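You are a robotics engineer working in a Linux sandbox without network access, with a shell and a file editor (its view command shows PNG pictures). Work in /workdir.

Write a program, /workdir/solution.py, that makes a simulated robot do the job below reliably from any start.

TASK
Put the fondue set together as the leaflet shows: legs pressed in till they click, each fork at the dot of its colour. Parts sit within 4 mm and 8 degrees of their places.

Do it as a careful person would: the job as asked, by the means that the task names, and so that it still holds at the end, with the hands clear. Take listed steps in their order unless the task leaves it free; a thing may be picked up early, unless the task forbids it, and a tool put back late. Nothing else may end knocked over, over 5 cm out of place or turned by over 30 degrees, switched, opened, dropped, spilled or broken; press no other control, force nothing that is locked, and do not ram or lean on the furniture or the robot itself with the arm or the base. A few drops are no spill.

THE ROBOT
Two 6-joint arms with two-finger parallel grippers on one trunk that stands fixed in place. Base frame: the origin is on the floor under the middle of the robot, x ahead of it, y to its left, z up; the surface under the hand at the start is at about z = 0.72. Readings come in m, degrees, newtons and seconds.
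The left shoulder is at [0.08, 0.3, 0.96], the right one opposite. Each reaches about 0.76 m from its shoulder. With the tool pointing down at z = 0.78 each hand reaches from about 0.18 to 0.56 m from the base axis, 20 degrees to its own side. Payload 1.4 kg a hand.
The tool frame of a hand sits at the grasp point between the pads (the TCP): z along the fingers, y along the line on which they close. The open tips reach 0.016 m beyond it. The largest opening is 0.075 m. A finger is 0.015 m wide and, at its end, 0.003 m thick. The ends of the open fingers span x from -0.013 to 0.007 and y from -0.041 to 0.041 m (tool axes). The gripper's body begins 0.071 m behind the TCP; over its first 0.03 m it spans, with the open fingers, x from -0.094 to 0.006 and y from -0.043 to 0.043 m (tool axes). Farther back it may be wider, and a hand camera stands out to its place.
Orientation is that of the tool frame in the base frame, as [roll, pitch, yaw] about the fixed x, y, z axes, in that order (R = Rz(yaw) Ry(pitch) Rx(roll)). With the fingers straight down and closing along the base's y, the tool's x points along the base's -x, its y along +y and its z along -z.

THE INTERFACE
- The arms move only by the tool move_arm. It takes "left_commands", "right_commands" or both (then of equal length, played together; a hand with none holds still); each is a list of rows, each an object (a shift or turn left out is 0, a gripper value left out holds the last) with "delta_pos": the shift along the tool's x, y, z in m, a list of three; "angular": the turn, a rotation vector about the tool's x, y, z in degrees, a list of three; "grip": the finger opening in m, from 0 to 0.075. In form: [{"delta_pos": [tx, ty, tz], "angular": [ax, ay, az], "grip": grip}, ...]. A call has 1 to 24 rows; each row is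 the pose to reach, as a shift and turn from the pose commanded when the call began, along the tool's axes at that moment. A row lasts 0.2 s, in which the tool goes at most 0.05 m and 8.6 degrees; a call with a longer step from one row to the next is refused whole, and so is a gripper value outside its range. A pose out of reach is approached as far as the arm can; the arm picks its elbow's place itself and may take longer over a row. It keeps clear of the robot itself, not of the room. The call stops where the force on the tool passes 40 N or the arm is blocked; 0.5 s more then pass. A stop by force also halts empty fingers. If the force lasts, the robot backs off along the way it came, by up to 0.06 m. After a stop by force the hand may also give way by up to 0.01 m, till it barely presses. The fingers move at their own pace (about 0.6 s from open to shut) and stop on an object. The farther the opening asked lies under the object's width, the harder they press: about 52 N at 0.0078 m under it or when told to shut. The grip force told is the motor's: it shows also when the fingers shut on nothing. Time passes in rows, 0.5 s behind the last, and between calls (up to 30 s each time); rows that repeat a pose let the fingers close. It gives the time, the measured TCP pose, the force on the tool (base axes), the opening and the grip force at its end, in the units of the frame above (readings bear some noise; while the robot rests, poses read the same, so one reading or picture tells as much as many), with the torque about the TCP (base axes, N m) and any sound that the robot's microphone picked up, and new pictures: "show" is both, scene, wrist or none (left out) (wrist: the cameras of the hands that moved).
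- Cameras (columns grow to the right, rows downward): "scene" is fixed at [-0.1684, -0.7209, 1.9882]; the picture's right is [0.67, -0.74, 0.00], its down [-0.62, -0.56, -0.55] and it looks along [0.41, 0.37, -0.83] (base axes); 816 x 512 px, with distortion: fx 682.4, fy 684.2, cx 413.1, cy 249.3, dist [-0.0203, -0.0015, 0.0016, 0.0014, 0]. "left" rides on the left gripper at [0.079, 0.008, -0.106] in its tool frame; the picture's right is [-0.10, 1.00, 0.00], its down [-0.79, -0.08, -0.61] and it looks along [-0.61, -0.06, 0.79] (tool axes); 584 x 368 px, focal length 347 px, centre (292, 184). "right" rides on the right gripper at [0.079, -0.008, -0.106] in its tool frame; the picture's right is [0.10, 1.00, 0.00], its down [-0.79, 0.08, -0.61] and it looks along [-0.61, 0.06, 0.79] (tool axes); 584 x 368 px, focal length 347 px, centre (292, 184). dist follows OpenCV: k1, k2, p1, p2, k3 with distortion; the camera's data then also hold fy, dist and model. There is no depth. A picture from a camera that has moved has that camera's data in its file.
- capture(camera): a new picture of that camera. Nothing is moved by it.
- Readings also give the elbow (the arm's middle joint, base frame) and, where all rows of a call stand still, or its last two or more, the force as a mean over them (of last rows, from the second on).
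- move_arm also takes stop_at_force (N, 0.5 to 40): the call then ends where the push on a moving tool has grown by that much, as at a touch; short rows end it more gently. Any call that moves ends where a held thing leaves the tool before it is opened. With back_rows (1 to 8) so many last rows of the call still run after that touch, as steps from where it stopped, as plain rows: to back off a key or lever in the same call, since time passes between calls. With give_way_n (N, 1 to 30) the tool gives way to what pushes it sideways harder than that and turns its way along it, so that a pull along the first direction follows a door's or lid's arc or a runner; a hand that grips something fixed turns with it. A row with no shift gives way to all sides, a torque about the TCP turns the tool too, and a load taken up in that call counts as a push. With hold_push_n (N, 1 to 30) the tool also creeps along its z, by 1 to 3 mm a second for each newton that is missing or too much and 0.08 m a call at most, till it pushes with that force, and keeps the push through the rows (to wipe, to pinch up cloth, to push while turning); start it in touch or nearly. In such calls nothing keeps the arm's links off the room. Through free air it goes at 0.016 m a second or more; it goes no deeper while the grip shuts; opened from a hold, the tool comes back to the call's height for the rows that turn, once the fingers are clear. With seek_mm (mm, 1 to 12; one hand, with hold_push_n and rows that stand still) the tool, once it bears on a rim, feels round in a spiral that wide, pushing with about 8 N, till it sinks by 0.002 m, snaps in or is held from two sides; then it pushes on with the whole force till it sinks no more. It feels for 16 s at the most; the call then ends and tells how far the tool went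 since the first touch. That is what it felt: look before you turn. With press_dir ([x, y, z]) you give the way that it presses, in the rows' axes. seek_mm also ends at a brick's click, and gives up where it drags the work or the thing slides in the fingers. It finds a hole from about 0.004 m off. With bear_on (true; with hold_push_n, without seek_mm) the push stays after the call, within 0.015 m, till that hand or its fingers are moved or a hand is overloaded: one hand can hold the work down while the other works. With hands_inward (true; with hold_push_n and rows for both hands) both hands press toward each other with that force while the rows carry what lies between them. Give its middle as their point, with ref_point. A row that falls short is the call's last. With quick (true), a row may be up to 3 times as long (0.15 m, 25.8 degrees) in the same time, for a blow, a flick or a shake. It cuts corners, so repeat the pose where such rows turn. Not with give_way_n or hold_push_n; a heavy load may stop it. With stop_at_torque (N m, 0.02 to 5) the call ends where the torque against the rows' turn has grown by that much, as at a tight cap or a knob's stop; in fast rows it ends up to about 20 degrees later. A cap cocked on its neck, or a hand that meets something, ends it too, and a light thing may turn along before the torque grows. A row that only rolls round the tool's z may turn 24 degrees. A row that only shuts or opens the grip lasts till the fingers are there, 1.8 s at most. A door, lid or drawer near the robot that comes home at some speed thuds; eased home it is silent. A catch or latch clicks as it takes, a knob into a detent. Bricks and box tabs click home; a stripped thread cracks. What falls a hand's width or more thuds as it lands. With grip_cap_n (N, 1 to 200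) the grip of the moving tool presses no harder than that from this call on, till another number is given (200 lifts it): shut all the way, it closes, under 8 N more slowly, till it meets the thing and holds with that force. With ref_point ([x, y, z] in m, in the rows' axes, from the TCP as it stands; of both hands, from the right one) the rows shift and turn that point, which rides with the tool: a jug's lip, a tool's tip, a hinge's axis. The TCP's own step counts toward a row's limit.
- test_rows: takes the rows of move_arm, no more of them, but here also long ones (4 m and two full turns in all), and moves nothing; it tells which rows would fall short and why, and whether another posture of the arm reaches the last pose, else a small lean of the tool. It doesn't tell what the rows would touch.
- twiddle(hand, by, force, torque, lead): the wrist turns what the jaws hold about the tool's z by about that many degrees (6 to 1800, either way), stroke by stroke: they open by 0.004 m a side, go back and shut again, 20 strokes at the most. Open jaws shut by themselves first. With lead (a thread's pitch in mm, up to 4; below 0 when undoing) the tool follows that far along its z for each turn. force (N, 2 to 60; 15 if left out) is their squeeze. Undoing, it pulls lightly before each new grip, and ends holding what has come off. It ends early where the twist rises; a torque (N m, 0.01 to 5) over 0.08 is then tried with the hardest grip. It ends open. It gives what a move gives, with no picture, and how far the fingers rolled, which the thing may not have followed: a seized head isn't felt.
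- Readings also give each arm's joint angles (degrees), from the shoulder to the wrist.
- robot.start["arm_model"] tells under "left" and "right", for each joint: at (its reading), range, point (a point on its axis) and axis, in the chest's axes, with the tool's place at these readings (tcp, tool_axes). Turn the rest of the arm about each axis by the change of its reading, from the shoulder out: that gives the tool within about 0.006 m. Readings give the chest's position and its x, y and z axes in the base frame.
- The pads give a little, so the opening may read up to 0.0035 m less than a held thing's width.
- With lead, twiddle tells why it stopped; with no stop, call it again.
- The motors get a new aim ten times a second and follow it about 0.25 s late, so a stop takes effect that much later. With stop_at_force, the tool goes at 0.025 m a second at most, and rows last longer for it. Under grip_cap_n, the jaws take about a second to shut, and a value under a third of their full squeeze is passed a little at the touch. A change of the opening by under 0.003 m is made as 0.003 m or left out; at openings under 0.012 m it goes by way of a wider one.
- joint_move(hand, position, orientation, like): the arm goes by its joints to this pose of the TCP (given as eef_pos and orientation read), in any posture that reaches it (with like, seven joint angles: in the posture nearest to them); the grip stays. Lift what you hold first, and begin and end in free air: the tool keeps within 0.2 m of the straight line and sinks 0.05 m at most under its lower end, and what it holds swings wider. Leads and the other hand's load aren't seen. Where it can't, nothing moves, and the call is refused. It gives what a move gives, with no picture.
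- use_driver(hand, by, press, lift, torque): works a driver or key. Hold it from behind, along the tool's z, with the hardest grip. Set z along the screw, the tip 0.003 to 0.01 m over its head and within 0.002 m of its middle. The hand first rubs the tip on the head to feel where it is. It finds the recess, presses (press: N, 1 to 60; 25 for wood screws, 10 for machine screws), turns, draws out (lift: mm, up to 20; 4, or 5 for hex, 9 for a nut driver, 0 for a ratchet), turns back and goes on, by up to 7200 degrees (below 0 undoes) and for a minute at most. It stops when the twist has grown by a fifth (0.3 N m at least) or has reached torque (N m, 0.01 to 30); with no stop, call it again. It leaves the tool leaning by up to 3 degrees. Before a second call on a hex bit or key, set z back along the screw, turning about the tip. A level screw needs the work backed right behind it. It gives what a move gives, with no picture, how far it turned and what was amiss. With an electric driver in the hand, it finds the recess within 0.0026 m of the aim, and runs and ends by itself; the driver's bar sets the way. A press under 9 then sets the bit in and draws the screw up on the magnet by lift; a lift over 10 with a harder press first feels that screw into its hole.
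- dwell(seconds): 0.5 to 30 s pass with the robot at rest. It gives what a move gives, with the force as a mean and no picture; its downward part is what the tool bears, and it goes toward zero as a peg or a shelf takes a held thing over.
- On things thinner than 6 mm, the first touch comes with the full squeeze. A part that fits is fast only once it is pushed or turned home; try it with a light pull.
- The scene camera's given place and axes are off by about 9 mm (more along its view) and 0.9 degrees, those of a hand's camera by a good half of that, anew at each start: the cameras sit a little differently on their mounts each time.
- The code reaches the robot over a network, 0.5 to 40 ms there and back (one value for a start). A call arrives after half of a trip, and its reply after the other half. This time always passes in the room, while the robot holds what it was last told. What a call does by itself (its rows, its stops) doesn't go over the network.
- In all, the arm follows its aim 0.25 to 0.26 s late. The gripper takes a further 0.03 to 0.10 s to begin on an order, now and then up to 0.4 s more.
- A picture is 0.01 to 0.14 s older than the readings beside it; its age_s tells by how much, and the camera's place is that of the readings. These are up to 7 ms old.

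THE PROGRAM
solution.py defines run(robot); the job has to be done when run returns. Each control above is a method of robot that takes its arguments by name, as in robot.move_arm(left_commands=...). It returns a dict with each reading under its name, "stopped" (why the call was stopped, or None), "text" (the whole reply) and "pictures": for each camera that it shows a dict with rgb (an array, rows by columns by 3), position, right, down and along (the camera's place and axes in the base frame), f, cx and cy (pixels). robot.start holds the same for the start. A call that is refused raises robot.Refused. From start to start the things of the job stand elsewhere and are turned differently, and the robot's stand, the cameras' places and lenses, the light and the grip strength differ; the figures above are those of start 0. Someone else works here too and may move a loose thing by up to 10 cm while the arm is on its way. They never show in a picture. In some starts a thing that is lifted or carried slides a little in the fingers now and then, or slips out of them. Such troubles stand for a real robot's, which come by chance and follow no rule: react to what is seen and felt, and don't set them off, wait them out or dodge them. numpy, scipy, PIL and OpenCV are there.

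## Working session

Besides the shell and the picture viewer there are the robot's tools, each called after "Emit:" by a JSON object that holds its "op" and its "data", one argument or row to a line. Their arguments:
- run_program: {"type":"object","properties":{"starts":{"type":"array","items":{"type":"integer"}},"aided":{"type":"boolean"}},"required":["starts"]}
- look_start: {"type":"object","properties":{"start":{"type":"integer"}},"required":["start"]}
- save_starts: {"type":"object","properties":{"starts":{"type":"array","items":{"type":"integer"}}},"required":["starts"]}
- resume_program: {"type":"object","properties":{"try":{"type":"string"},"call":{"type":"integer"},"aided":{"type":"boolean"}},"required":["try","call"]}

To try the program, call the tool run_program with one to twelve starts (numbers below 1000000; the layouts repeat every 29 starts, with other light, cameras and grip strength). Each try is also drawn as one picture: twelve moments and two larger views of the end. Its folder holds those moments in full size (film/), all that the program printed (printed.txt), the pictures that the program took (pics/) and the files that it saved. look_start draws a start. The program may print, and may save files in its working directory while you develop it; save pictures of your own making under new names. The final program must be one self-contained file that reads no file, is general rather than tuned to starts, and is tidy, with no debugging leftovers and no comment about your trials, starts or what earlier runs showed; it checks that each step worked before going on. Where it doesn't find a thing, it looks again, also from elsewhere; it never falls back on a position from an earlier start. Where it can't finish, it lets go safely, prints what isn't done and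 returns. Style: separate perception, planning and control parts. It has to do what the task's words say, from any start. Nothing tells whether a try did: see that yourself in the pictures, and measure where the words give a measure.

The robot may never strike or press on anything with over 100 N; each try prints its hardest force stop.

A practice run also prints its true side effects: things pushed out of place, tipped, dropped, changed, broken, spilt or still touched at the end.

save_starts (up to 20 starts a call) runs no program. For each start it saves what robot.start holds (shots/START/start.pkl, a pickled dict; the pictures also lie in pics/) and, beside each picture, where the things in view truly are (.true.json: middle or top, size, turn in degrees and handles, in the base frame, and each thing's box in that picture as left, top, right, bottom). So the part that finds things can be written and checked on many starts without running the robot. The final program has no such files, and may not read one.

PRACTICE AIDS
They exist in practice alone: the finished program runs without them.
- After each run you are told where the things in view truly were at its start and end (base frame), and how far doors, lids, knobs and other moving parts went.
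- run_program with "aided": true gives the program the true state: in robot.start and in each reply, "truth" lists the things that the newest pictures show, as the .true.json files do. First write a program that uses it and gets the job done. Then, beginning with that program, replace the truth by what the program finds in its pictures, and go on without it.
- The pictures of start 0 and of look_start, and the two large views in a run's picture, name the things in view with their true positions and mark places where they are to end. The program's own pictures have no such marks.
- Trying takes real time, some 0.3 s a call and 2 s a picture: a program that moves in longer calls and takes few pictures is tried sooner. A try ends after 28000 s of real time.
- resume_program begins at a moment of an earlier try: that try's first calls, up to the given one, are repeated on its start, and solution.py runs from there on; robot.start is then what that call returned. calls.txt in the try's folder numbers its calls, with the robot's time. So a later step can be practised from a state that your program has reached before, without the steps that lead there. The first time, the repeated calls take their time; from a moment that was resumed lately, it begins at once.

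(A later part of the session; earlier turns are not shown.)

```bash
kill -- -$(cat /tmp/bash_jobs.1000/af2139d38309/pid) 2>/dev/null; pkill -f sim.py; cd /workdir; ls; wc -l src/*.py; cat src/a_geometry.py src/b_arm.py
```

```text
__pycache__
ck.py
dev.py
devsolution.py
devworld.py
fs.py
kin0.py
layouts.py
lg
mont.py
old
pics
runs
shots
show.py
sim.py
solution.py
src
start0
sub.py
t6.py
t8.py
t9.py
tools.py
v
   320 src/a_geometry.py
   241 src/b_arm.py
   291 src/c_models.py
   206 src/d_edges.py
    14 src/devcfg.py
    51 src/devhooks.py
   291 src/e_perception.py
   400 src/f_planning.py
   179 src/g_control.py
   166 src/h_eyes.py
   225 src/i_hands.py
    84 src/j_job.py
  2468 total
import re
from copy import copy
from dataclasses import dataclass, field
from functools import cached_property
from itertools import combinations, permutations, product

import cv2
import numpy as np
from scipy.optimize import linear_sum_assignment
from scipy.sparse.csgraph import dijkstra
from scipy.spatial import ConvexHull
from scipy.spatial.transform import Rotation

# =============================================================================
# Geometry: poses are 4x4 matrices, lengths are in metres, angles in degrees
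# =============================================================================

from devhooks import log, shot, checkpoint  # dev
MM = 0.001
UP = np.array([0.0, 0.0, 1.0])


def turn(vector):
    """Rotation matrix of a rotation vector given in degrees."""
    return cv2.Rodrigues(np.radians(np.asarray(vector, float)))[0]


def turn_of(R):
    """Rotation vector, in degrees, of a rotation matrix."""
    return Rotation.from_matrix(R).as_rotvec(degrees=True)


def _rotation(angle, i, j):
    R = np.tile(np.eye(3), np.shape(angle) + (1, 1))
    R[..., i, i] = R[..., j, j] = np.cos(np.radians(angle))
    R[..., j, i] = np.sin(np.radians(angle))
    R[..., i, j] = -R[..., j, i]
    return R


def rot_x(angle):
    return _rotation(angle, 1, 2)


def rot_y(angle):
    return _rotation(angle, 2, 0)


def rot_z(angle):
    return _rotation(angle, 0, 1)


def pose(R=np.eye(3), p=(0, 0, 0)):
    T = np.zeros(np.broadcast_shapes(np.shape(R)[:-2], np.shape(p)[:-1]) + (4, 4))
    T[..., :3, :3], T[..., :3, 3], T[..., 3, 3] = R, p, 1
    return T


def inverse(T):
    return np.linalg.inv(T)


def apply(T, points):
    """Points carried by a pose, or by each of a stack of poses."""
    return np.asarray(points) @ np.swapaxes(T[..., :3, :3], -1, -2) + (T[:3, 3] if T.ndim == 2 else T[:, None, :3, 3])


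def shifted(T, shift):
    return pose(T[..., :3, :3], T[..., :3, 3] + shift)


def raised(T, height):
    return shifted(T, UP * height)


def nudged(T, step):
    """T after a step: a shift and a turn (radians) about its origin, both in world axes."""
    return pose(cv2.Rodrigues(np.asarray(step[3:], float))[0] @ T[:3, :3], T[:3, 3] + step[:3])


def step_between(A, B):
    """The step that nudges A to B."""
    return np.r_[B[:3, 3] - A[:3, 3], np.radians(turn_of(B[:3, :3] @ A[:3, :3].T))]


def between(A, B, share):
    return nudged(A, step_between(A, B) * share)


def apart(A, B):
    """The distance and the angle between two poses."""
    step = step_between(A, B)
    return norm(step[:3]), np.degrees(norm(step[3:]))


def norm(v, axis=None):
    return np.linalg.norm(v, axis=axis)


def unit(v):
    return v / np.maximum(np.linalg.norm(v, axis=-1, keepdims=True), 1e-12)


def wrap(angle, period=360.0):
    return (angle + period / 2) % period - period / 2


def bearing(v):
    return np.degrees(np.arctan2(v[..., 1], v[..., 0]))


def heading(angle):
    return rot_z(angle)[..., 0]


def yaw_of(T):
    return bearing(T[:3, 0])


def tilt_of(T):
    return np.degrees(np.arccos(np.clip(T[2, 2], -1, 1)))


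def align(a, b):
    """The least rotation that takes direction a to direction b."""
    a, b = unit(np.asarray(a, float)), unit(np.asarray(b, float))
    axis = np.cross(a, b)
    if norm(axis) < 1e-9:
        return np.eye(3) if a @ b > 0 else turn(180 * unit(np.cross(a, [0.3, 0.5, 0.8])))
    return turn(unit(axis) * np.degrees(np.arctan2(norm(axis), a @ b)))


def lattice(reach, step, axes=np.eye(3)):
    """Shifts on a grid that reaches so far along each of the axes."""
    ticks = [np.arange(-np.floor(r / s + 1e-6), np.floor(r / s + 1e-6) + 1) * s
             for r, s in zip(np.broadcast_to(reach, 3), np.broadcast_to(step, 3))]
    return np.stack(np.meshgrid(*ticks, indexing="ij"), -1).reshape(-1, 3) @ np.transpose(axes)


class Body:
    """Something with a shape and a pose."""

    def __init__(self, shape, T, name=""):
        self.shape, self.pose, self.name = shape, T, name

    def at(self, T):
        return Body(self.shape, T, self.name)

    @property
    def place(self):
        return self.pose[:3, 3]

    @property
    def middle(self):
        return apply(self.pose, self.shape.bounds.mean(0))

    @property
    def skin(self):
        return apply(self.pose, self.shape.skin)


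class Shape:
    """A rigid body made of tubes and convex blocks, with the edges that a camera can see on it.

    The builder methods take millimetres; everything else is in metres.
    """

    def __init__(self):
        self.tubes, self.blocks, self.walls = [], [], []
        self.points, self.tangents = np.zeros((0, 3)), np.zeros((0, 3))
        self.spacing = np.zeros(0)

    def _edge(self, points, tangents, length):
        self.points = np.vstack([self.points, points])
        self.tangents = np.vstack([self.tangents, tangents])
        self.spacing = np.r_[self.spacing, np.full(len(points), length / len(points))]
        return self

    def circle(self, z, r, at=(0, 0), frame=np.eye(4), arc=(0, 360)):
        span = np.radians(arc[1] - arc[0])
        count = 8 * int(np.clip(round(span * r / 18), 2, 12))
        a = np.radians(arc[0]) + span * (np.arange(count) + 0.5) / count
        points = np.c_[at[0] + r * np.cos(a), at[1] + r * np.sin(a), np.full(count, z)] * MM
        tangents = np.c_[-np.sin(a), np.cos(a), 0 * a]
        return self._edge(apply(frame, points), tangents @ frame[:3, :3].T, span * r * MM)

    def line(self, *corners, frame=np.eye(4)):
        corners = apply(frame, np.array(corners, float) * MM)
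        for a, b in zip(corners, corners[1:]):
            count = 4 * int(np.clip(round(norm(b - a) / 0.012), 1, 10))
            along = (np.arange(count)[:, None] + 0.5) / count
            self._edge(a + (b - a) * along, np.tile(unit(b - a), (count, 1)), norm(b - a))
        return self

    def tube(self, z, r, hole=0, at=(0, 0), frame=np.eye(4), edges="TtBw"):
        """A cone or cylinder over the heights z. Edges: T/B outer top/bottom, t/b inner, w wall."""
        r, hole = np.broadcast_to(r, 2), np.broadcast_to(hole, 2)
        for letter, height, radius in zip("BTbt", [*z, *z], [*r, *hole]):
            if letter in edges and radius > 0:
                self.circle(height, radius, at, frame)
        centred = frame @ pose(p=(at[0] * MM, at[1] * MM, 0))
        self.tubes.append((inverse(centred), np.r_[z, r, hole] * MM))
        if "w" in edges:
            self.walls.append((centred, np.r_[z, r] * MM))
        return self

    def block(self, corners, frame=np.eye(4)):
        corners = apply(frame, np.array(corners, float) * MM)
        planes = np.unique(ConvexHull(corners).equations.round(7), axis=0)
        self.blocks.append((planes, corners))
        return self

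    def box(self, x, y, z, frame=np.eye(4), edges=True):
        corners = list(product(x, y, z))
        if edges:
            for i, bit in product(range(8), (1, 2, 4)):
                if not i & bit:
                    self.line(corners[i], corners[i | bit], frame=frame)
        return self.block(corners, frame)

    def joined(self, shape, frame):
        """Adds another shape at a pose."""
        self.tubes += [(back @ inverse(frame), sizes) for back, sizes in shape.tubes]
        self.walls += [(frame @ centred, sizes) for centred, sizes in shape.walls]
        self.points = np.vstack([self.points, apply(frame, shape.points)])
        self.tangents = np.vstack([self.tangents, shape.tangents @ frame[:3, :3].T])
        self.spacing = np.r_[self.spacing, shape.spacing]
        for _, corners in shape.blocks:
            self.block(corners / MM, frame)
        return self

    @cached_property
    def skin(self):
        """Points all over the outside of the body."""
        points = []
        for frame, (z0, z1, r0, r1, _, _) in self.tubes:
            for share in np.linspace(0, 1, 2 + int((z1 - z0) / 0.012)):
                r = r0 + (r1 - r0) * share
                a = np.linspace(0, 2 * np.pi, 4 + int(r / 0.0015), endpoint=False)
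                ring = np.c_[r * np.cos(a), r * np.sin(a), 0 * a + z0 + (z1 - z0) * share]
                points.append(apply(inverse(frame), ring))
        for _, corners in self.blocks:
            points += [np.linspace(a, b, 2 + int(norm(b - a) / 0.015)) for a, b in combinations(corners, 2)]
        return np.unique(np.vstack(points).round(5), axis=0)

    @cached_property
    def bounds(self):
        return np.array([self.skin.min(0) - MM, self.skin.max(0) + MM])

    @cached_property
    def radius(self):
        """The radius of a ball round the body's middle that holds it."""
        return norm(self.skin - self.bounds.mean(0), axis=1).max() + MM

    def outline(self, eye):
        """Edge points, their tangents and spacing, with the walls' outlines as seen from the eye."""
        points, tangents, spacing = [self.points], [self.tangents], [self.spacing]
        for frame, (z0, z1, r0, r1) in self.walls:
            e = (eye - frame[:3, 3]) @ frame[:3, :3]
            cosine = (r0 + (r1 - r0) * (e[2] - z0) / (z1 - z0)) / max(np.hypot(e[0], e[1]), 1e-6)
            if abs(cosine) > 0.97:
                continue
            count = int(np.clip((z1 - z0) / 0.002, 3, 30))
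            along = (np.arange(count)[:, None] + 0.5) / count
            for side in (1, -1):
                out = heading(bearing(e) + side * np.degrees(np.arccos(cosine)))
                a, b = apply(frame, [out * r0 + UP * z0, out * r1 + UP * z1])
                points.append(a + (b - a) * along)
                tangents.append(np.tile(unit(b - a), (count, 1)))
                spacing.append(np.full(count, (z1 - z0) / count))
        return np.vstack(points), np.vstack(tangents), np.concatenate(spacing)

    def hides(self, eye, points, grow=-0.3 * MM):
        """Which points lie behind this body, grown by a margin, as seen from the eye."""
        hidden = np.zeros(len(points), bool)
        for frame, (z0, z1, r0, r1, h0, h1) in self.tubes:
            p = apply(frame, points)
            d = apply(frame, eye) - p
            dz = np.where(np.abs(d[:, 2]) < 1e-9, 1e-9, d[:, 2])
            ta, tb = (z0 - grow - p[:, 2]) / dz, (z1 + grow - p[:, 2]) / dz
            t0, t1 = np.maximum(np.minimum(ta, tb), 0), np.minimum(np.maximum(ta, tb), 1)
            slope = (r1 - r0) / (z1 - z0)
            r, dr = r0 + grow + slope * (p[:, 2] - z0), slope * dz
            a = d[:, 0] ** 2 + d[:, 1] ** 2 - dr ** 2
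            b = p[:, 0] * d[:, 0] + p[:, 1] * d[:, 1] - r * dr
            t = np.array([t0, t1, np.clip(-b / np.where(np.abs(a) < 1e-12, 1e-12, a), t0, t1)])
            radial = np.hypot(p[:, 0] + t * d[:, 0], p[:, 1] + t * d[:, 1])
            hit = (t0 < t1) & (radial < r + t * dr).any(0)
            if h0 or h1:
                hit &= (radial > h0 - grow + (h1 - h0) * (p[:, 2] + t * dz - z0) / (z1 - z0)).any(0)
            hidden |= hit
        for planes, _ in self.blocks:
            outside = points @ planes[:, :3].T + planes[:, 3] - grow
            rate = (eye - points) @ planes[:, :3].T
            t = -outside / np.where(np.abs(rate) < 1e-12, 1e-12, rate)
            enter = np.where(rate <= -1e-12, t, 0).max(1, initial=0)
            leave = np.where(rate > -1e-12, t, 1).min(1, initial=1)
            hidden |= enter < leave
        return hidden

    def distance(self, points):
        """Distance from each point to the body, below zero inside it."""
        best = np.full(len(points), np.inf)
        for frame, (z0, z1, r0, r1, h0, h1) in self.tubes:
            p = apply(frame, points)
            share = np.clip((p[:, 2] - z0) / (z1 - z0), 0, 1)
            radial = np.hypot(p[:, 0], p[:, 1])
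            across = radial - r0 - (r1 - r0) * share
            if h0 or h1:
                across = np.maximum(across, h0 + (h1 - h0) * share - radial)
            along = np.maximum(z0 - p[:, 2], p[:, 2] - z1)
            outside = np.hypot(np.maximum(across, 0), np.maximum(along, 0))
            best = np.minimum(best, outside + np.minimum(np.maximum(across, along), 0))
        for planes, _ in self.blocks:
            outside = points @ planes[:, :3].T + planes[:, 3]
            worst = outside.max(1)
            if len(planes) == 6:
                worst = np.where(worst > 0, norm(np.maximum(outside, 0), axis=1), worst)
            best = np.minimum(best, worst)
        return best
from a_geometry import *

# =============================================================================
# The robot: kinematics, the shape of a hand, and the errors of its readings
# =============================================================================

SIDES = ("left", "right")
SIGN = {"left": -1, "right": 1}
SHOULDER = {"left": np.array([0.06, 0.3, 0.96]), "right": np.array([0.06, -0.3, 0.96])}
JOINT_LOW = np.array([-148, -88, 2, -88, 2, -118.0])
JOINT_HIGH = np.array([173, 118, 175, 88, 178, 118.0])
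SHOULDER_OUT, UPPER_ARM, FOREARM, WRIST = 0.02, 0.264, np.array([0.245, 0, 0.06]), 0.0739
WRIST_TO_TCP = np.array([0.0437, 0, 0.1664])
FINGERS_DOWN = np.diag([-1.0, 1.0, -1.0])
OPEN = 0.075
CAMERA_MOUNT = {"left": pose(turn([-28.47, -31.38, 91.60]), [0.0794, 0.0081, -0.106]),
                "right": pose(turn([-30.58, -27.78, 81.25]), [0.0790, -0.0078, -0.106])}


def other(side):
    return "left" if side == "right" else "right"


def attitude(azimuth, tilt, roll=0.0):
    """Fingers leaning out by tilt toward the azimuth; without roll they close level."""
    return rot_z(azimuth) @ rot_y(-tilt) @ rot_z(roll) @ FINGERS_DOWN


def forward(side, q):
    """The tool's pose, the places of shoulder, elbow and both wrist joints, and the wrist's axes."""
    s, q = SIGN[side], np.moveaxis(np.asarray(q, float), -1, 0)
    swing = rot_z(s * q[0])
    wrist = swing @ rot_y(q[1] + q[2] + q[3] - 180)
    links = [swing[..., 0] * SHOULDER_OUT, (swing @ rot_y(q[1]))[..., 2] * UPPER_ARM,
             swing @ rot_y(q[1] + q[2] - 90) @ FOREARM, -WRIST * wrist[..., 2]]
    places = SHOULDER[side] + np.cumsum(links, 0)
    R = wrist @ rot_x(-s * (q[4] - 90)) @ rot_z(-s * q[5]) @ FINGERS_DOWN
    return pose(R, places[-1] + R @ WRIST_TO_TCP), places, wrist


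def solve(side, T):
    """Joint angles for a tool pose, and the degrees that they have to spare (below zero: out of reach)."""
    s, R = SIGN[side], T[..., :3, :3]
    w = T[..., :3, 3] - R @ WRIST_TO_TCP - SHOULDER[side]
    swing = bearing(w)
    M = rot_z(-swing) @ R @ FINGERS_DOWN
    pitch = np.arctan2(M[..., 0, 2], M[..., 2, 2])
    r, z = np.hypot(w[..., 0], w[..., 1]) - SHOULDER_OUT + WRIST * np.sin(pitch), w[..., 2] + WRIST * np.cos(pitch)
    fore = np.hypot(FOREARM[0], FOREARM[2])
    cosine = (r * r + z * z - UPPER_ARM ** 2 - fore ** 2) / (2 * UPPER_ARM * fore)
    bend = np.arccos(np.clip(cosine, -1, 1))
    lift = np.arctan2(r, z) - np.arctan2(fore * np.sin(bend), UPPER_ARM + fore * np.cos(bend))
    elbow = bend + np.arctan2(FOREARM[2], FOREARM[0])
    q = np.degrees(np.stack([np.radians(s * swing), lift, elbow, pitch + np.pi - lift - elbow,
                             np.pi / 2 + s * np.arcsin(np.clip(M[..., 1, 2], -1, 1)),
                             -s * np.arctan2(M[..., 1, 0], M[..., 1, 1])], -1))
    slack = np.minimum(q - JOINT_LOW, JOINT_HIGH - q).min(-1)
    return q, np.minimum(slack, (UPPER_ARM + fore - np.hypot(r, z)) / MM + 1.5)


def finger_outline(gap):
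    """The edges of the fingers that the hand's own camera sees."""
    shape = Shape()
    for s in (1, -1):
        def at(*corners):
            return [(x, s * (gap / MM / 2 + y), z) for x, y, z in corners]
        shape.line(*at((5.5, 0, 15.4), (-5, 0, 15.5), (-17.3, 0, 1.8), (-43.3, 0, -38.4)))
        shape.line(*at((5.5, 0, 15.4), (5.5, 2.6, 15.4), (7, 6.5, -13.2), (8.7, 21.8, -54.2)))
        shape.block(at((3.5, 0, 14), (-5, 0, 14), (-17, 0, 1), (-43, 0, -39), (3, 0, -57), (3, 2, 5), (3, 15, -57)))
    return shape.box((-90, 7), (-70, 70), (-80, -65), edges=False)


def hand_solid(gap, whole=False):
    """What a hand hides: its fingers and their slide, and with whole also its motor and camera."""
    shape, half = Shape(), gap / MM / 2
    for s in (1, -1):
        def at(*corners):
            return [(x, s * (half + y), z) for x, y, z in corners]
        waist = [(7, 6.5, -13.2), (7, 0, -13.2), (-27, 0, -13.2)]
        shape.block(at((5.5, 0, 15.6), (-5, 0, 15.6), (5.5, 2.6, 15.6), (-17.3, 0, 1.8), *waist))
        shape.block(at((8.7, 22, -54.2), (9, 24, -66), (9, 0, -66), (-62, 0, -66), (-62, 15, -66), *waist))
    width = max(half + 26, 45)
    shape.box((-94, 10), (-width, width), (-100, -64), edges=False)
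    if whole:
        shape.tube((-200, -100), 33, at=(-45, 0), edges="").box((-15, 104), (-24, 24), (-136, -96), edges=False)
    return shape


FINGER_PROFILE = np.array([(5.5, 15.6), (-5, 15.6), (-18, 2), (-35, -18), (-52, -31), (-75, -42), (-96, -46),
                           (-96, -66), (9, -66), (7, -13)], float)       # x and z in the tool's frame, mm


def _finger_points():
    """Points on one finger whose pad lies at y = 0."""
    rim = [np.linspace(a, b, 1 + int(norm(b - a) / (4 if max(a[1], b[1]) > 0 else 8)), endpoint=False)
           for a, b in zip(FINGER_PROFILE, np.roll(FINGER_PROFILE, -1, 0))]
    face = [(x, z) for x in range(-1, -90, -8) for z in (9, 2, -6, -14, -24, -34, -46)
            if cv2.pointPolygonTest(FINGER_PROFILE.astype(np.float32), (x, z), True) > 3]
    x, z = np.vstack([*rim, face]).T
    thickness = np.interp(z, (-66, -54, -13, 15.6), (25, 22, 6.5, 2.6))
    return np.vstack([np.c_[x, 0 * x, z], np.c_[x, thickness, z]]) * MM


def _hand_balls():
    """Centres and radii of the balls that cover a hand without its fingers."""
    slide = [(x, y, -70, 15) for x in np.linspace(-84, -3, 6) for y in np.linspace(-32, 32, 5)]
    motor = [(-45, 0, z, 32) for z in range(-95, -200, -20)]
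    stick = [(x, 0, -122, 10) for x in range(-10, 80, 10)]
    camera = [(*(np.array([79.2, 0, -106]) + rot_y(-38) @ corner), 5)
              for corner in product((-7.5, 0, 7.5), (-16, -5, 5, 16), (-18, -4))]
    return np.array([*slide, *motor, *stick, *camera]) * MM


FINGER_POINTS, HAND_BALLS = _finger_points(), _hand_balls()


def hand_balls(gap):
    """Rows of x, y, z and radius that cover a hand with this opening, in the tool's frame."""
    finger = np.c_[FINGER_POINTS + (0, gap / 2, 0), np.zeros(len(FINGER_POINTS))]
    return np.vstack([finger, finger * (1, -1, 1, 1), HAND_BALLS])


def arm_balls(side, q):
    """For each row of joint angles, the balls that cover the arm from the elbow to the wrist's motor."""
    _, (_, elbow, knuckle, wrist), axes = forward(side, q)
    centres = [elbow + (knuckle - elbow) * share for share in np.linspace(0, 1, 7)]
    centres += [(knuckle + wrist) / 2, wrist + axes[..., 0] * 0.05, wrist + axes[..., 0] * 0.075]
    centres = np.stack(centres, -2)
    return np.concatenate([centres, np.full(centres.shape[:-1] + (1,), 0.038)], -1)


TRUNK = Body(Shape().box((-100, 168), (-440, 440), (783, 858), edges=False)
             .tube((830, 2000), 40, at=(-40, 0), edges="")
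             .tube((830, 1010), 70, at=(60, 300), edges="")
             .tube((830, 1010), 70, at=(60, -300), edges=""), np.eye(4), "trunk")


def arm_body(side, reading, tool, gap, margin=0.0):
    """The whole arm as one body, for the other arm to keep clear of and as a screen to its camera."""
    shape = hand_solid(gap, whole=True)
    _, places, axes = forward(side, solve(side, reading)[0])
    ends = apply(inverse(reading), [*places, places[-1] + axes[:, 0] * 0.095])
    for a, b in zip(ends, ends[1:]):
        shape.tube((-25, norm(b - a) / MM + 10), 40 + margin / MM, frame=pose(align(UP, b - a), a), edges="")
    if margin:
        shape.box((-96 - margin / MM, 100 + margin / MM), np.array([-1, 1]) * (gap / 2 + 0.025 + margin) / MM,
                  (-135, -60), edges=False)
    return Body(shape, tool, side + " arm")


class Calibration:
    """Learns, from pictures of a known body, where one hand truly is for each reading."""

    SCATTER = np.r_[[0.8 * MM] * 3, np.radians([0.15] * 3)]    # what the model cannot explain
    OFFSETS = np.array([0.5, 0.35, 0.25, 3.0, 1.5, 2.8])       # how far the joints' zeros may be off
    SAG = np.array([0, -1.2, 0, -4.9, -7.9, 0])                # degrees that a joint gives for a metre of lever
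    FOOTING = np.array([[2.25, 0, 0, 4.12, -0.66, 0.08], [-6.97, 0, 0, 0.1, 3.02, -0.57],
                        [-0.79, 0, 0, -0.48, -0.1, 0.15]])     # mm that the readings' origin moves with each zero

    def __init__(self, side):
        self.side = side
        self.mount = CAMERA_MOUNT[side]
        self.weights = np.eye(self.basis(forward(side, [0, 0, 90, 60, 90, 0])[0]).shape[1])[0]
        self.sightings = []

    def basis(self, T):
        """Pose errors: first the usual one, then those from joint zeros, sag, footing, links and the camera's seat."""
        q = solve(self.side, T)[0]
        s, R, shoulder = SIGN[self.side], T[:3, :3], SHOULDER[self.side]
        _, places, wrist = forward(self.side, q)
        axes = np.array([s * UP, wrist[:, 1], wrist[:, 1], wrist[:, 1], -s * wrist[:, 0], s * R[:, 2]])
        origins = np.array([shoulder, *places, places[-1]])

        def turns(origin, axes):
            return np.radians(np.vstack([np.cross(axes, T[:3, 3] - origin).T, np.transpose(axes)]))

        def shifts(columns):
            return np.vstack([columns * MM, 0 * columns])

        joints, tilts, mirror = turns(origins, axes), turns(shoulder, np.eye(3)[:2]), np.diag([1.0, s, 1.0])
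        sag = joints * np.cross(axes, apply(T, [-0.03, 0, -0.1]) - origins)[:, 2]
        usual = sag @ self.SAG - 1.02 * tilts[:, 1] + shifts(mirror) @ (-1.3, -1.5, -1.8)
        links = [rot_z(s * q[0]) @ rot_y(angle) for angle in (q[1], q[1] + q[2])] + [wrist]
        return np.column_stack([usual, (joints + shifts(mirror @ self.FOOTING)) * self.OFFSETS, sag[:, 1:5] * (0.4, 0.4, 1.5, 5),
                                shifts(np.eye(3)) * 1.2, tilts * 0.25, *(shifts(link) * 0.35 for link in links),
                                shifts(R) * 0.6, turns(apply(T, self.mount[:3, 3]), R.T) * 0.18])

    def truth(self, reading):
        return nudged(reading, self.basis(reading) @ self.weights)

    def reading(self, truth):
        T = truth
        for _ in range(3):
            T = nudged(truth, -self.basis(T) @ self.weights)
        return T

    def note(self, reading, camera, covariance):
        """Records that the camera was found at this pose, so surely, at this reading."""
        truth = camera @ inverse(self.mount)
        doubt = 3 * carried(truth[:3, 3] - camera[:3, 3]) @ covariance @ carried(truth[:3, 3] - camera[:3, 3]).T
        white = np.linalg.inv(np.linalg.cholesky(doubt + np.diag(self.SCATTER ** 2)))
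        self.sightings.append([white, self.basis(reading), reading, truth])


def carried(lever):
    """Turns the step of a pose into the step of a point that rides with it at this lever."""
    carry = np.eye(6)
    carry[:3, 3:] = np.cross(np.eye(3), lever).T
    return carry


def learn(calibrations, landmark=None):
    """Fits the arms' errors to their sightings, trusting the odd ones less.

    A landmark, on which all sightings were taken, is shifted and turned on the table to suit them.
    """
    size = len(calibrations[0].weights) - 1
    total = size * len(calibrations) + 3
    rows = []
    for n, calibration in enumerate(calibrations):
        for white, basis, reading, truth in calibration.sightings:
            A = np.zeros((6, total))
            A[:, n * size:(n + 1) * size] = basis[:, 1:]
            if landmark:
                A[:, -3:] = -carried(truth[:3, 3] - landmark.place)[:, [0, 1, 5]] * (0.03, 0.03, 0.1)
            rows.append((white @ A, white @ (step_between(reading, truth) - basis[:, 0])))
    if not rows:
        return
    A, y = (np.array(column) for column in zip(*rows))
    trust = np.ones(len(rows))
    for _ in range(5):
        weighted = (A * trust[:, None, None]).reshape(-1, total)
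        x = np.linalg.solve(np.eye(total) + weighted.T @ A.reshape(-1, total), weighted.T @ y.ravel())
        trust = 1 / (1 + (norm(A @ x - y, axis=1) / 4) ** 4)
    for n, calibration in enumerate(calibrations):
        calibration.weights = np.r_[1, x[n * size:(n + 1) * size]]
    if landmark:
        before, landmark.pose = landmark.pose, nudged(landmark.pose, [0.03 * x[-3], 0.03 * x[-2], 0, 0, 0, 0.1 * x[-1]])
        for calibration in calibrations:
            for sighting in calibration.sightings:
                sighting[3] = landmark.pose @ inverse(before) @ sighting[3]
```

```bash
cd /workdir; cat src/c_models.py
```

```text
from b_arm import *

# =============================================================================
# The fondue set: the shapes of its parts, how they may be gripped, where they belong
# =============================================================================

TABLE, MAT = 0.720, 0.729                 # heights of the table and of the mat that the parts come on
BOARD, RAIL, RACK = 17.6, 140.0, 121.5    # mm: tops of the base's board, of its rail and of the fork rack
CENTRE = (-17.5, 0.0)                     # mm in the base's frame, whose x points at the rail
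SOCKETS = [tuple(CENTRE + 68.2 * heading(a)[:2]) for a in (0, 120, 240)]
CUP_RINGS = [(x, y) for y in (-113.4, 113.4) for x in (-19.5, -104.9)]
PITCH = [36.1 * (k - 2.5) for k in range(6)]
HOLES, DOTS = [(123.7, y) for y in PITCH], [(112.3, y) for y in PITCH]
LEG_SHOULDER, FORK_TIP, FORK_TOP = 84.7, -114.5, 83.5
HANDLE_BEARING = 155.0                    # the pot's handle in the leaflet's view from above


def base_shape():
    shape, x, y = Shape(), 142.6, 147.5
    for s, z in product((1, -1), (0, BOARD)):
        shape.line((s * x, 20 - y, z), (s * x, y - 20, z)).line((20 - x, s * y, z), (x - 20, s * y, z))
    shape.box((-x, x), (-y, y), (0, BOARD), edges=False)
    shape.tube((BOARD, BOARD + 5.3), 30.8, 27.5, CENTRE, edges="TtBb")
    for at in CUP_RINGS:
        shape.tube((BOARD, BOARD + 4.2), 26.8, 23.65, at, edges="TtBb")
    for at in SOCKETS:
        shape.tube((BOARD, BOARD + 15.2), 10.6, 6.5, at)
    shape.box((106.5, 134.7), (-125.6, 125.6), (128.5, RAIL))
    for side in ((111.8, 123.3), (-123.3, -111.8)):
        shape.box((111.8, 130.1), side, (BOARD, 128.5))
    for hole, dot in zip(HOLES, DOTS):
        shape.circle(RAIL, 4, hole).circle(RAIL + 0.3, 5, dot)
    return shape


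def rack_shape():
    shape = Shape().box((-125.2, 125.2), (-13.2, 13.2), (109.5, RACK))
    for side in ((111, 122.6), (-122.6, -111)):
        shape.box(side, (-9.2, 9.2), (0, 109.5))
    return shape


def ring_shape():
    shape = Shape().tube((0, 12.3), 51.6, 45.2, edges="TtBbw")
    for angle in (0, 120, 240):
        frame = pose(rot_z(angle))
        shape.tube((0, 8.5), 8.7, 4.2, (68, 0), frame).box((50.6, 60.5), (-4.8, 4.8), (0, 8.5), frame, edges=False)
        for y in (4.8, -4.8):
            shape.line((52, y, 8.5), (59, y, 8.5), frame=frame)
    return shape


def handle_shape():
    frame = pose(rot_y(90), (0.066, 0, 0.0565))
    return Shape().tube((0, 19.3), 5, frame=frame, edges="w").tube((19.3, 82), (7.7, 9.9), frame=frame, edges="TBw")


def pot_shape():
    return (Shape().tube((17, 76.3), 66.3, 63.6, edges="Ttbw").tube((6, 17), (55, 66.3), edges="")
            .tube((0, 6), 44, edges="").joined(HANDLE, np.eye(4)))


def guard_shape():
    return (Shape().tube((0, 3.8), 61, 55, edges="").tube((3.8, 6.4), 68.5, 55, edges="TB")
            .tube((6.4, 9), (68.5, 39.5), (55, 37), edges="").tube((7, 23.1), 39.5, 37.1, edges="Ttbw"))


BASE, RACK_SHAPE, HANDLE = base_shape(), rack_shape(), handle_shape()
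BASE_BULK = base_shape().box((111.8, 130.1), (-112, 112), (BOARD, 128.5), edges=False)   # no reaching under the rail
HOLDER = Shape().tube((0, 19), 11.9, 6.75)
LEAFLET = (Shape().line((0, -214, 0), (0, 214, 0), (0, 214, 303), (0, -214, 303), (0, -214, 0), frame=pose(rot_y(28.4)))
           .box((0, 20), (-214, 214), (0, 303), pose(rot_y(28.4)), edges=False))
# These are in the rack's frame: the rack and the legs' holders are fixed to the mat.
MAT_SHAPE = Shape().box((-139, 220), (-21, 885), (-9, 0), edges=False)
TABLE_TOP = Shape().box((-164, 700), (-300, 925), (-20, 40), edges=False)
NEXT_TABLE = Shape().box((-50, 800), (985, 1500), (-20, 100), edges=False)
HOLDERS_AT = (0.19, 0.804, 0)


@dataclass
class Grip:
    """A way to hold a part: the tool's pose in the part's frame, and the width between the pads."""
    tool: np.ndarray
    width: float
    cost: float


def pinch(point, azimuth, tilt, level, short=0.0):
    """The tool's pose when the fingers' lowest corner is level with a point (mm) of the part.

    The upright line through that point crosses the middle of the pads so many mm higher up, or
    lies beyond their middle by short.
    """
    R = attitude(0, tilt)
    u, _, v = R @ np.insert(FINGER_PROFILE, 1, 0, axis=1).T
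    share = (v.min() + level - v) / (np.roll(v, -1) - v + 1e-9)
    crossings = (u + share * (np.roll(u, -1) - u))[(share >= 0) & (share < 1)]
    middle = max(crossings.mean(), crossings.max() - 12)
    return pose(rot_z(azimuth) @ R, (np.array(point) - rot_z(azimuth) @ (middle + short, 0, v.min())) * MM)


def grips_across(width, heights, level, tilts, lean_cost, shorts=(0,)):
    """Grips across a round part; heights maps each height of the fingertips to its cost."""
    return [Grip(pinch((0, 0, z), 0, tilt, level(z), short), width * MM,
                 cost + lean_cost * ((tilt - 10) / 30) ** 2 + 0.25 * short)
            for z, cost in heights.items() for tilt in tilts for short in shorts if not short or tilt >= 40]


def grips_with_tips(width, heights):
    """Grips that reach only just past the axis of a rod, and so can take it off the table."""
    grips = []
    for z, tilt in product(heights, (60, 70, 80, 90, 105, -45, -60, -75, -90, -105)):
        R = attitude(0, tilt)
        corners = np.insert(FINGER_PROFILE, 1, 0, axis=1) @ R.T
        tip = corners[np.argmax(corners[:, 0] * tilt)]
        grips.append(Grip(pose(R, ((np.sign(tilt) * (width / 2 - 2.3), 0, z) - tip) * MM), width * MM, 1.0))
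    return grips


def grips_on_wall(radius, width, z, level, angles, tilts, lean_cost):
    """Grips with one finger inside a round wall and one outside."""
    return [Grip(pinch(radius * heading(angle) + UP * z, angle + way, tilt, level), width * MM,
                 lean_cost * ((tilt - 10) / 30) ** 2)
            for angle in angles for way in (90, -90) for tilt in tilts]


@dataclass(eq=False)
class Kind:
    """A kind of part."""
    name: str
    shape: Shape
    grips: list
    turns: np.ndarray     # the turns about its axis that leave it looking the same
    depth: float          # how far it goes down into its place
    play: float           # how far off it may be and still go in
    colours: dict         # the least share that each of its colours has in a picture of it
    count: int = 1

    @property
    def is_rod(self):
        return self.name in ("leg", "fork")

    def resting(self, R, spot):
        """Its pose when it is turned like this and rests with its middle over a spot."""
        middle = R @ self.shape.bounds.mean(0)
        return pose(R, spot - middle * (1, 1, 0) - UP * (self.shape.skin @ R[2]).min())


ROUND = np.arange(0, 360, 10.0)
TILTS = (-50, -40, -30, -20, -10, 0, 10, 20, 30, 40, 45, 50, 54, 57, 60)
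LEANS = (-10, 5, 20, 35, 45)
KINDS = {kind.name: kind for kind in (
    Kind("burner", Shape().tube((0, 29.7), 26.05, 22.65).tube((0, 4), 22.65, edges="T"),
         grips_across(51.8, {10: 0, 17: 0.4}, lambda z: 8, TILTS, 0.5, (0, 8, 15)), ROUND, 5.3 * MM, 1.6 * MM,
         {"grey": 0.06}),
    Kind("tin", Shape().tube((0, 35.2), 21.35, edges="TBw").circle(35.4, 18.9),
         grips_across(42.7, {26.5: 0, 23: 0.8}, lambda z: 5, TILTS, 0.8), ROUND, 25 * MM, 1.0 * MM, {"blue": 0.12}),
    Kind("cover", Shape().tube((0, 24.9), 29.85, 26.8, edges="TBw").tube((23.9, 26.9), 28, 11.7, edges="Ttb"),
         grips_across(59.7, {6: 0, 13: 0.4}, lambda z: 8, TILTS, 0.8, (0, 8)), ROUND, 8 * MM, 0.7 * MM, {"brass": 0.4}),
    Kind("snuffer", Shape().tube((0, 4.5), 10, edges="").tube((4.5, 7.3), 19.6, edges="TBw")
         .tube((7.3, 26), 7.3, edges="TBw"),
         grips_across(14.6, {11: 0, 15: 0.5}, lambda z: 7, TILTS, 0.5), ROUND, 4.5 * MM, 1.5 * MM, {"grey": 0.25}),
    Kind("leg", Shape().tube((0, LEG_SHOULDER), 5.7, edges="TBw").tube((LEG_SHOULDER, 96.3), 2.95, edges="Tw"),
         grips_across(11.4, {45: 0, 57: 0.1, 68: 0.4}, lambda z: 10, TILTS, 0.3) + grips_with_tips(11.4, (45, 60, 75)),
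         ROUND, 15.2 * MM, 0.8 * MM, {"black": 0.4}, 3),
    Kind("cup", Shape().tube((0, 34.4), (20.5, 26.8), (17.4, 24)).tube((0, 4.6), 17.9, edges="T"),
         grips_across(53, {19: 0, 24: 0.5}, lambda z: 34 - z, TILTS, 0.3, (0, 8, 15, 21)), ROUND, 4.2 * MM, 3 * MM,
         {"green": 0.1, "grey": 0}, 4),
    Kind("fork", Shape().tube((0, FORK_TOP), (6.55, 6.85), edges="TBw").circle(65.6, 6.85).tube((-9, 0), 3.7, edges="w")
         .tube((-17, -9), (1.6, 3.7), edges="w").tube((-88, -17), 1.6, edges="w").tube((FORK_TIP, -88), 3, edges=""),
         grips_across(13.6, {18: 0.1, 33: 0, 48: 0.2}, lambda z: 10, (20, 30, 40, 50, 55, 60, 65, 70), 0.1)
         + grips_with_tips(13.6, (20, 40, 60)), ROUND, -FORK_TIP * MM, 1.2 * MM, {"orange": 0.15}, 6),
    Kind("ring", ring_shape(), grips_on_wall(48.4, 6.4, 2.5, 9.8, (35, 48, 60, 72, 85), LEANS, 0.6),
         np.array([0, 120, 240.0]), 11.6 * MM, 1.2 * MM, {"black": 0.3}),
    Kind("pot", pot_shape(), grips_on_wall(65, 2.7, 53, 23, range(40, 321, 20), LEANS, 0.6),
         np.array([0.0]), 6 * MM, 1.2 * MM, {"grey": 0.1, "orange": 0.05}),
    Kind("guard", guard_shape(), grips_on_wall(38.3, 2.4, 12, 11, (0,), LEANS, 0.6), ROUND, 3.8 * MM, 1.5 * MM,
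         {"grey": 0.25}))}


FORKS_IN_RACK = [pose(p=(x * MM, 0, RACK * MM)) for x in PITCH]
HOLDERS_IN_ROW = [pose(p=(0, y * MM, 0)) for y in (-50, 0, 50)]
FULL_RACK, FULL_HOLDERS = rack_shape(), Shape()
for _frame in FORKS_IN_RACK:
    FULL_RACK.joined(KINDS["fork"].shape, _frame)
for _frame in HOLDERS_IN_ROW:
    FULL_HOLDERS.joined(HOLDER, _frame).joined(KINDS["leg"].shape, _frame)


class Part(Body):
    """One part of the set."""

    def __init__(self, kind, T):
        super().__init__(kind.shape, T, kind.name)
        self.kind = kind
        self.seat = None          # where it sits, once it is in its place

    @property
    def stuck(self):
        """How far it has to be drawn along its axis to come free: a rod stands only in a hole."""
        return self.kind.depth + 0.004 if self.kind.is_rod and tilt_of(self.pose) < 25 else 0.0


def on_base(base, at, z, angle=0.0):
    """The pose of something that stands at this point (mm) of the base."""
    return base.pose @ pose(rot_z(angle), np.r_[at, z] * MM)


@dataclass(eq=False)
class Seat:
    """The place of one part: on the base or on another part, at a point (mm) and a turn in the base's axes."""
    kind: Kind
    base: Body
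    bearer: Body
    at: tuple
    angle: float = 0.0
    wants: Part = None    # the part that belongs here, where not any of its kind will do

    @property
    def clear(self):
        """How far over this place a part is free of all that stands there; the tin stands out of the burner."""
        return self.kind.depth + (0.015 if self.kind.name == "cover" else 0.004)

    @property
    def pose(self):
        return pose(self.base.pose[:3, :3], self.bearer.place) @ pose(rot_z(self.angle), np.multiply(self.at, MM))


STEPS = {"burner": (None, [(*CENTRE, BOARD)]),
         "tin": ("burner", [(0, 0, 4.3)]),
         "cover": ("burner", [(0, 0, 22)]),
         "snuffer": ("cover", [(0, 0, 22.2)]),
         "leg": (None, [(*at, BOARD) for at in SOCKETS]),
         "cup": (None, [(*at, BOARD) for at in CUP_RINGS]),
         "fork": (None, [(*at, RAIL) for at in HOLES]),
         "ring": (None, [(*CENTRE, BOARD + LEG_SHOULDER)]),
         "pot": ("ring", [(0, 0, 6.3)]),
         "guard": ("pot", [(0, 0, 72.5)])}      # the leaflet's steps: what each kind of part sits on, and where


class Scene:
    """What is known of the things on the table."""

    def __init__(self):
        self.base = self.rack = self.leaflet = None
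        self.holders, self.parts = [], []

    def named(self, name):
        return [part for part in self.parts if part.name == name]

    def things(self, *without):
        """The bodies that a camera can see."""
        return [body for body in (self.base, self.rack, self.leaflet, *self.holders, *self.parts)
                if body and body not in without]

    def seats(self, name):
        """The places for the parts of one kind."""
        bearer, points = STEPS[name]
        return [Seat(KINDS[name], self.base, self.named(bearer)[0] if bearer else self.base, point,
                     HANDLE_BEARING * (name == "pot")) for point in points]

    def assembly(self):
        return [self.base, *(part for part in self.parts if part.seat)]

    def loose(self, name=None):
        """The parts, of one kind or of all, that are not in their places."""
        return [part for part in self.parts if not part.seat and name in (None, part.name)]

    def move_base(self, T):
        """Notes that the base, with all that sits on it, stands at this pose."""
        shift = pose(rot_z(yaw_of(T)), (*T[:2, 3], MAT)) @ inverse(self.base.pose)
        for body in self.assembly():
            body.pose = shift @ body.pose

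    def missing(self):
        """The kinds of which not all parts have been found."""
        return [kind for kind in KINDS.values() if len(self.named(kind.name)) < kind.count]

    def ground(self, points):
        """The height of the table, the mat or the board at each of these points."""
        heights = np.full(len(points), TABLE)
        for body, shape, top in ((self.rack, MAT_SHAPE, MAT), (self.base, BASE, MAT + BOARD * MM)):
            if body:
                local = apply(inverse(body.pose), points)[:, :2]
                heights[((local > shape.bounds[0, :2]) & (local < shape.bounds[1, :2])).all(1)] = top
        return heights

    def obstacles(self, *without):
        """The bodies that a hand has to keep clear of."""
        bodies = [Body(BASE_BULK, body.pose, body.name) if body is self.base else body for body in self.things(*without)]
        return bodies + [Body(shape, self.rack.pose) for shape in (MAT_SHAPE, NEXT_TABLE) if self.rack]
```

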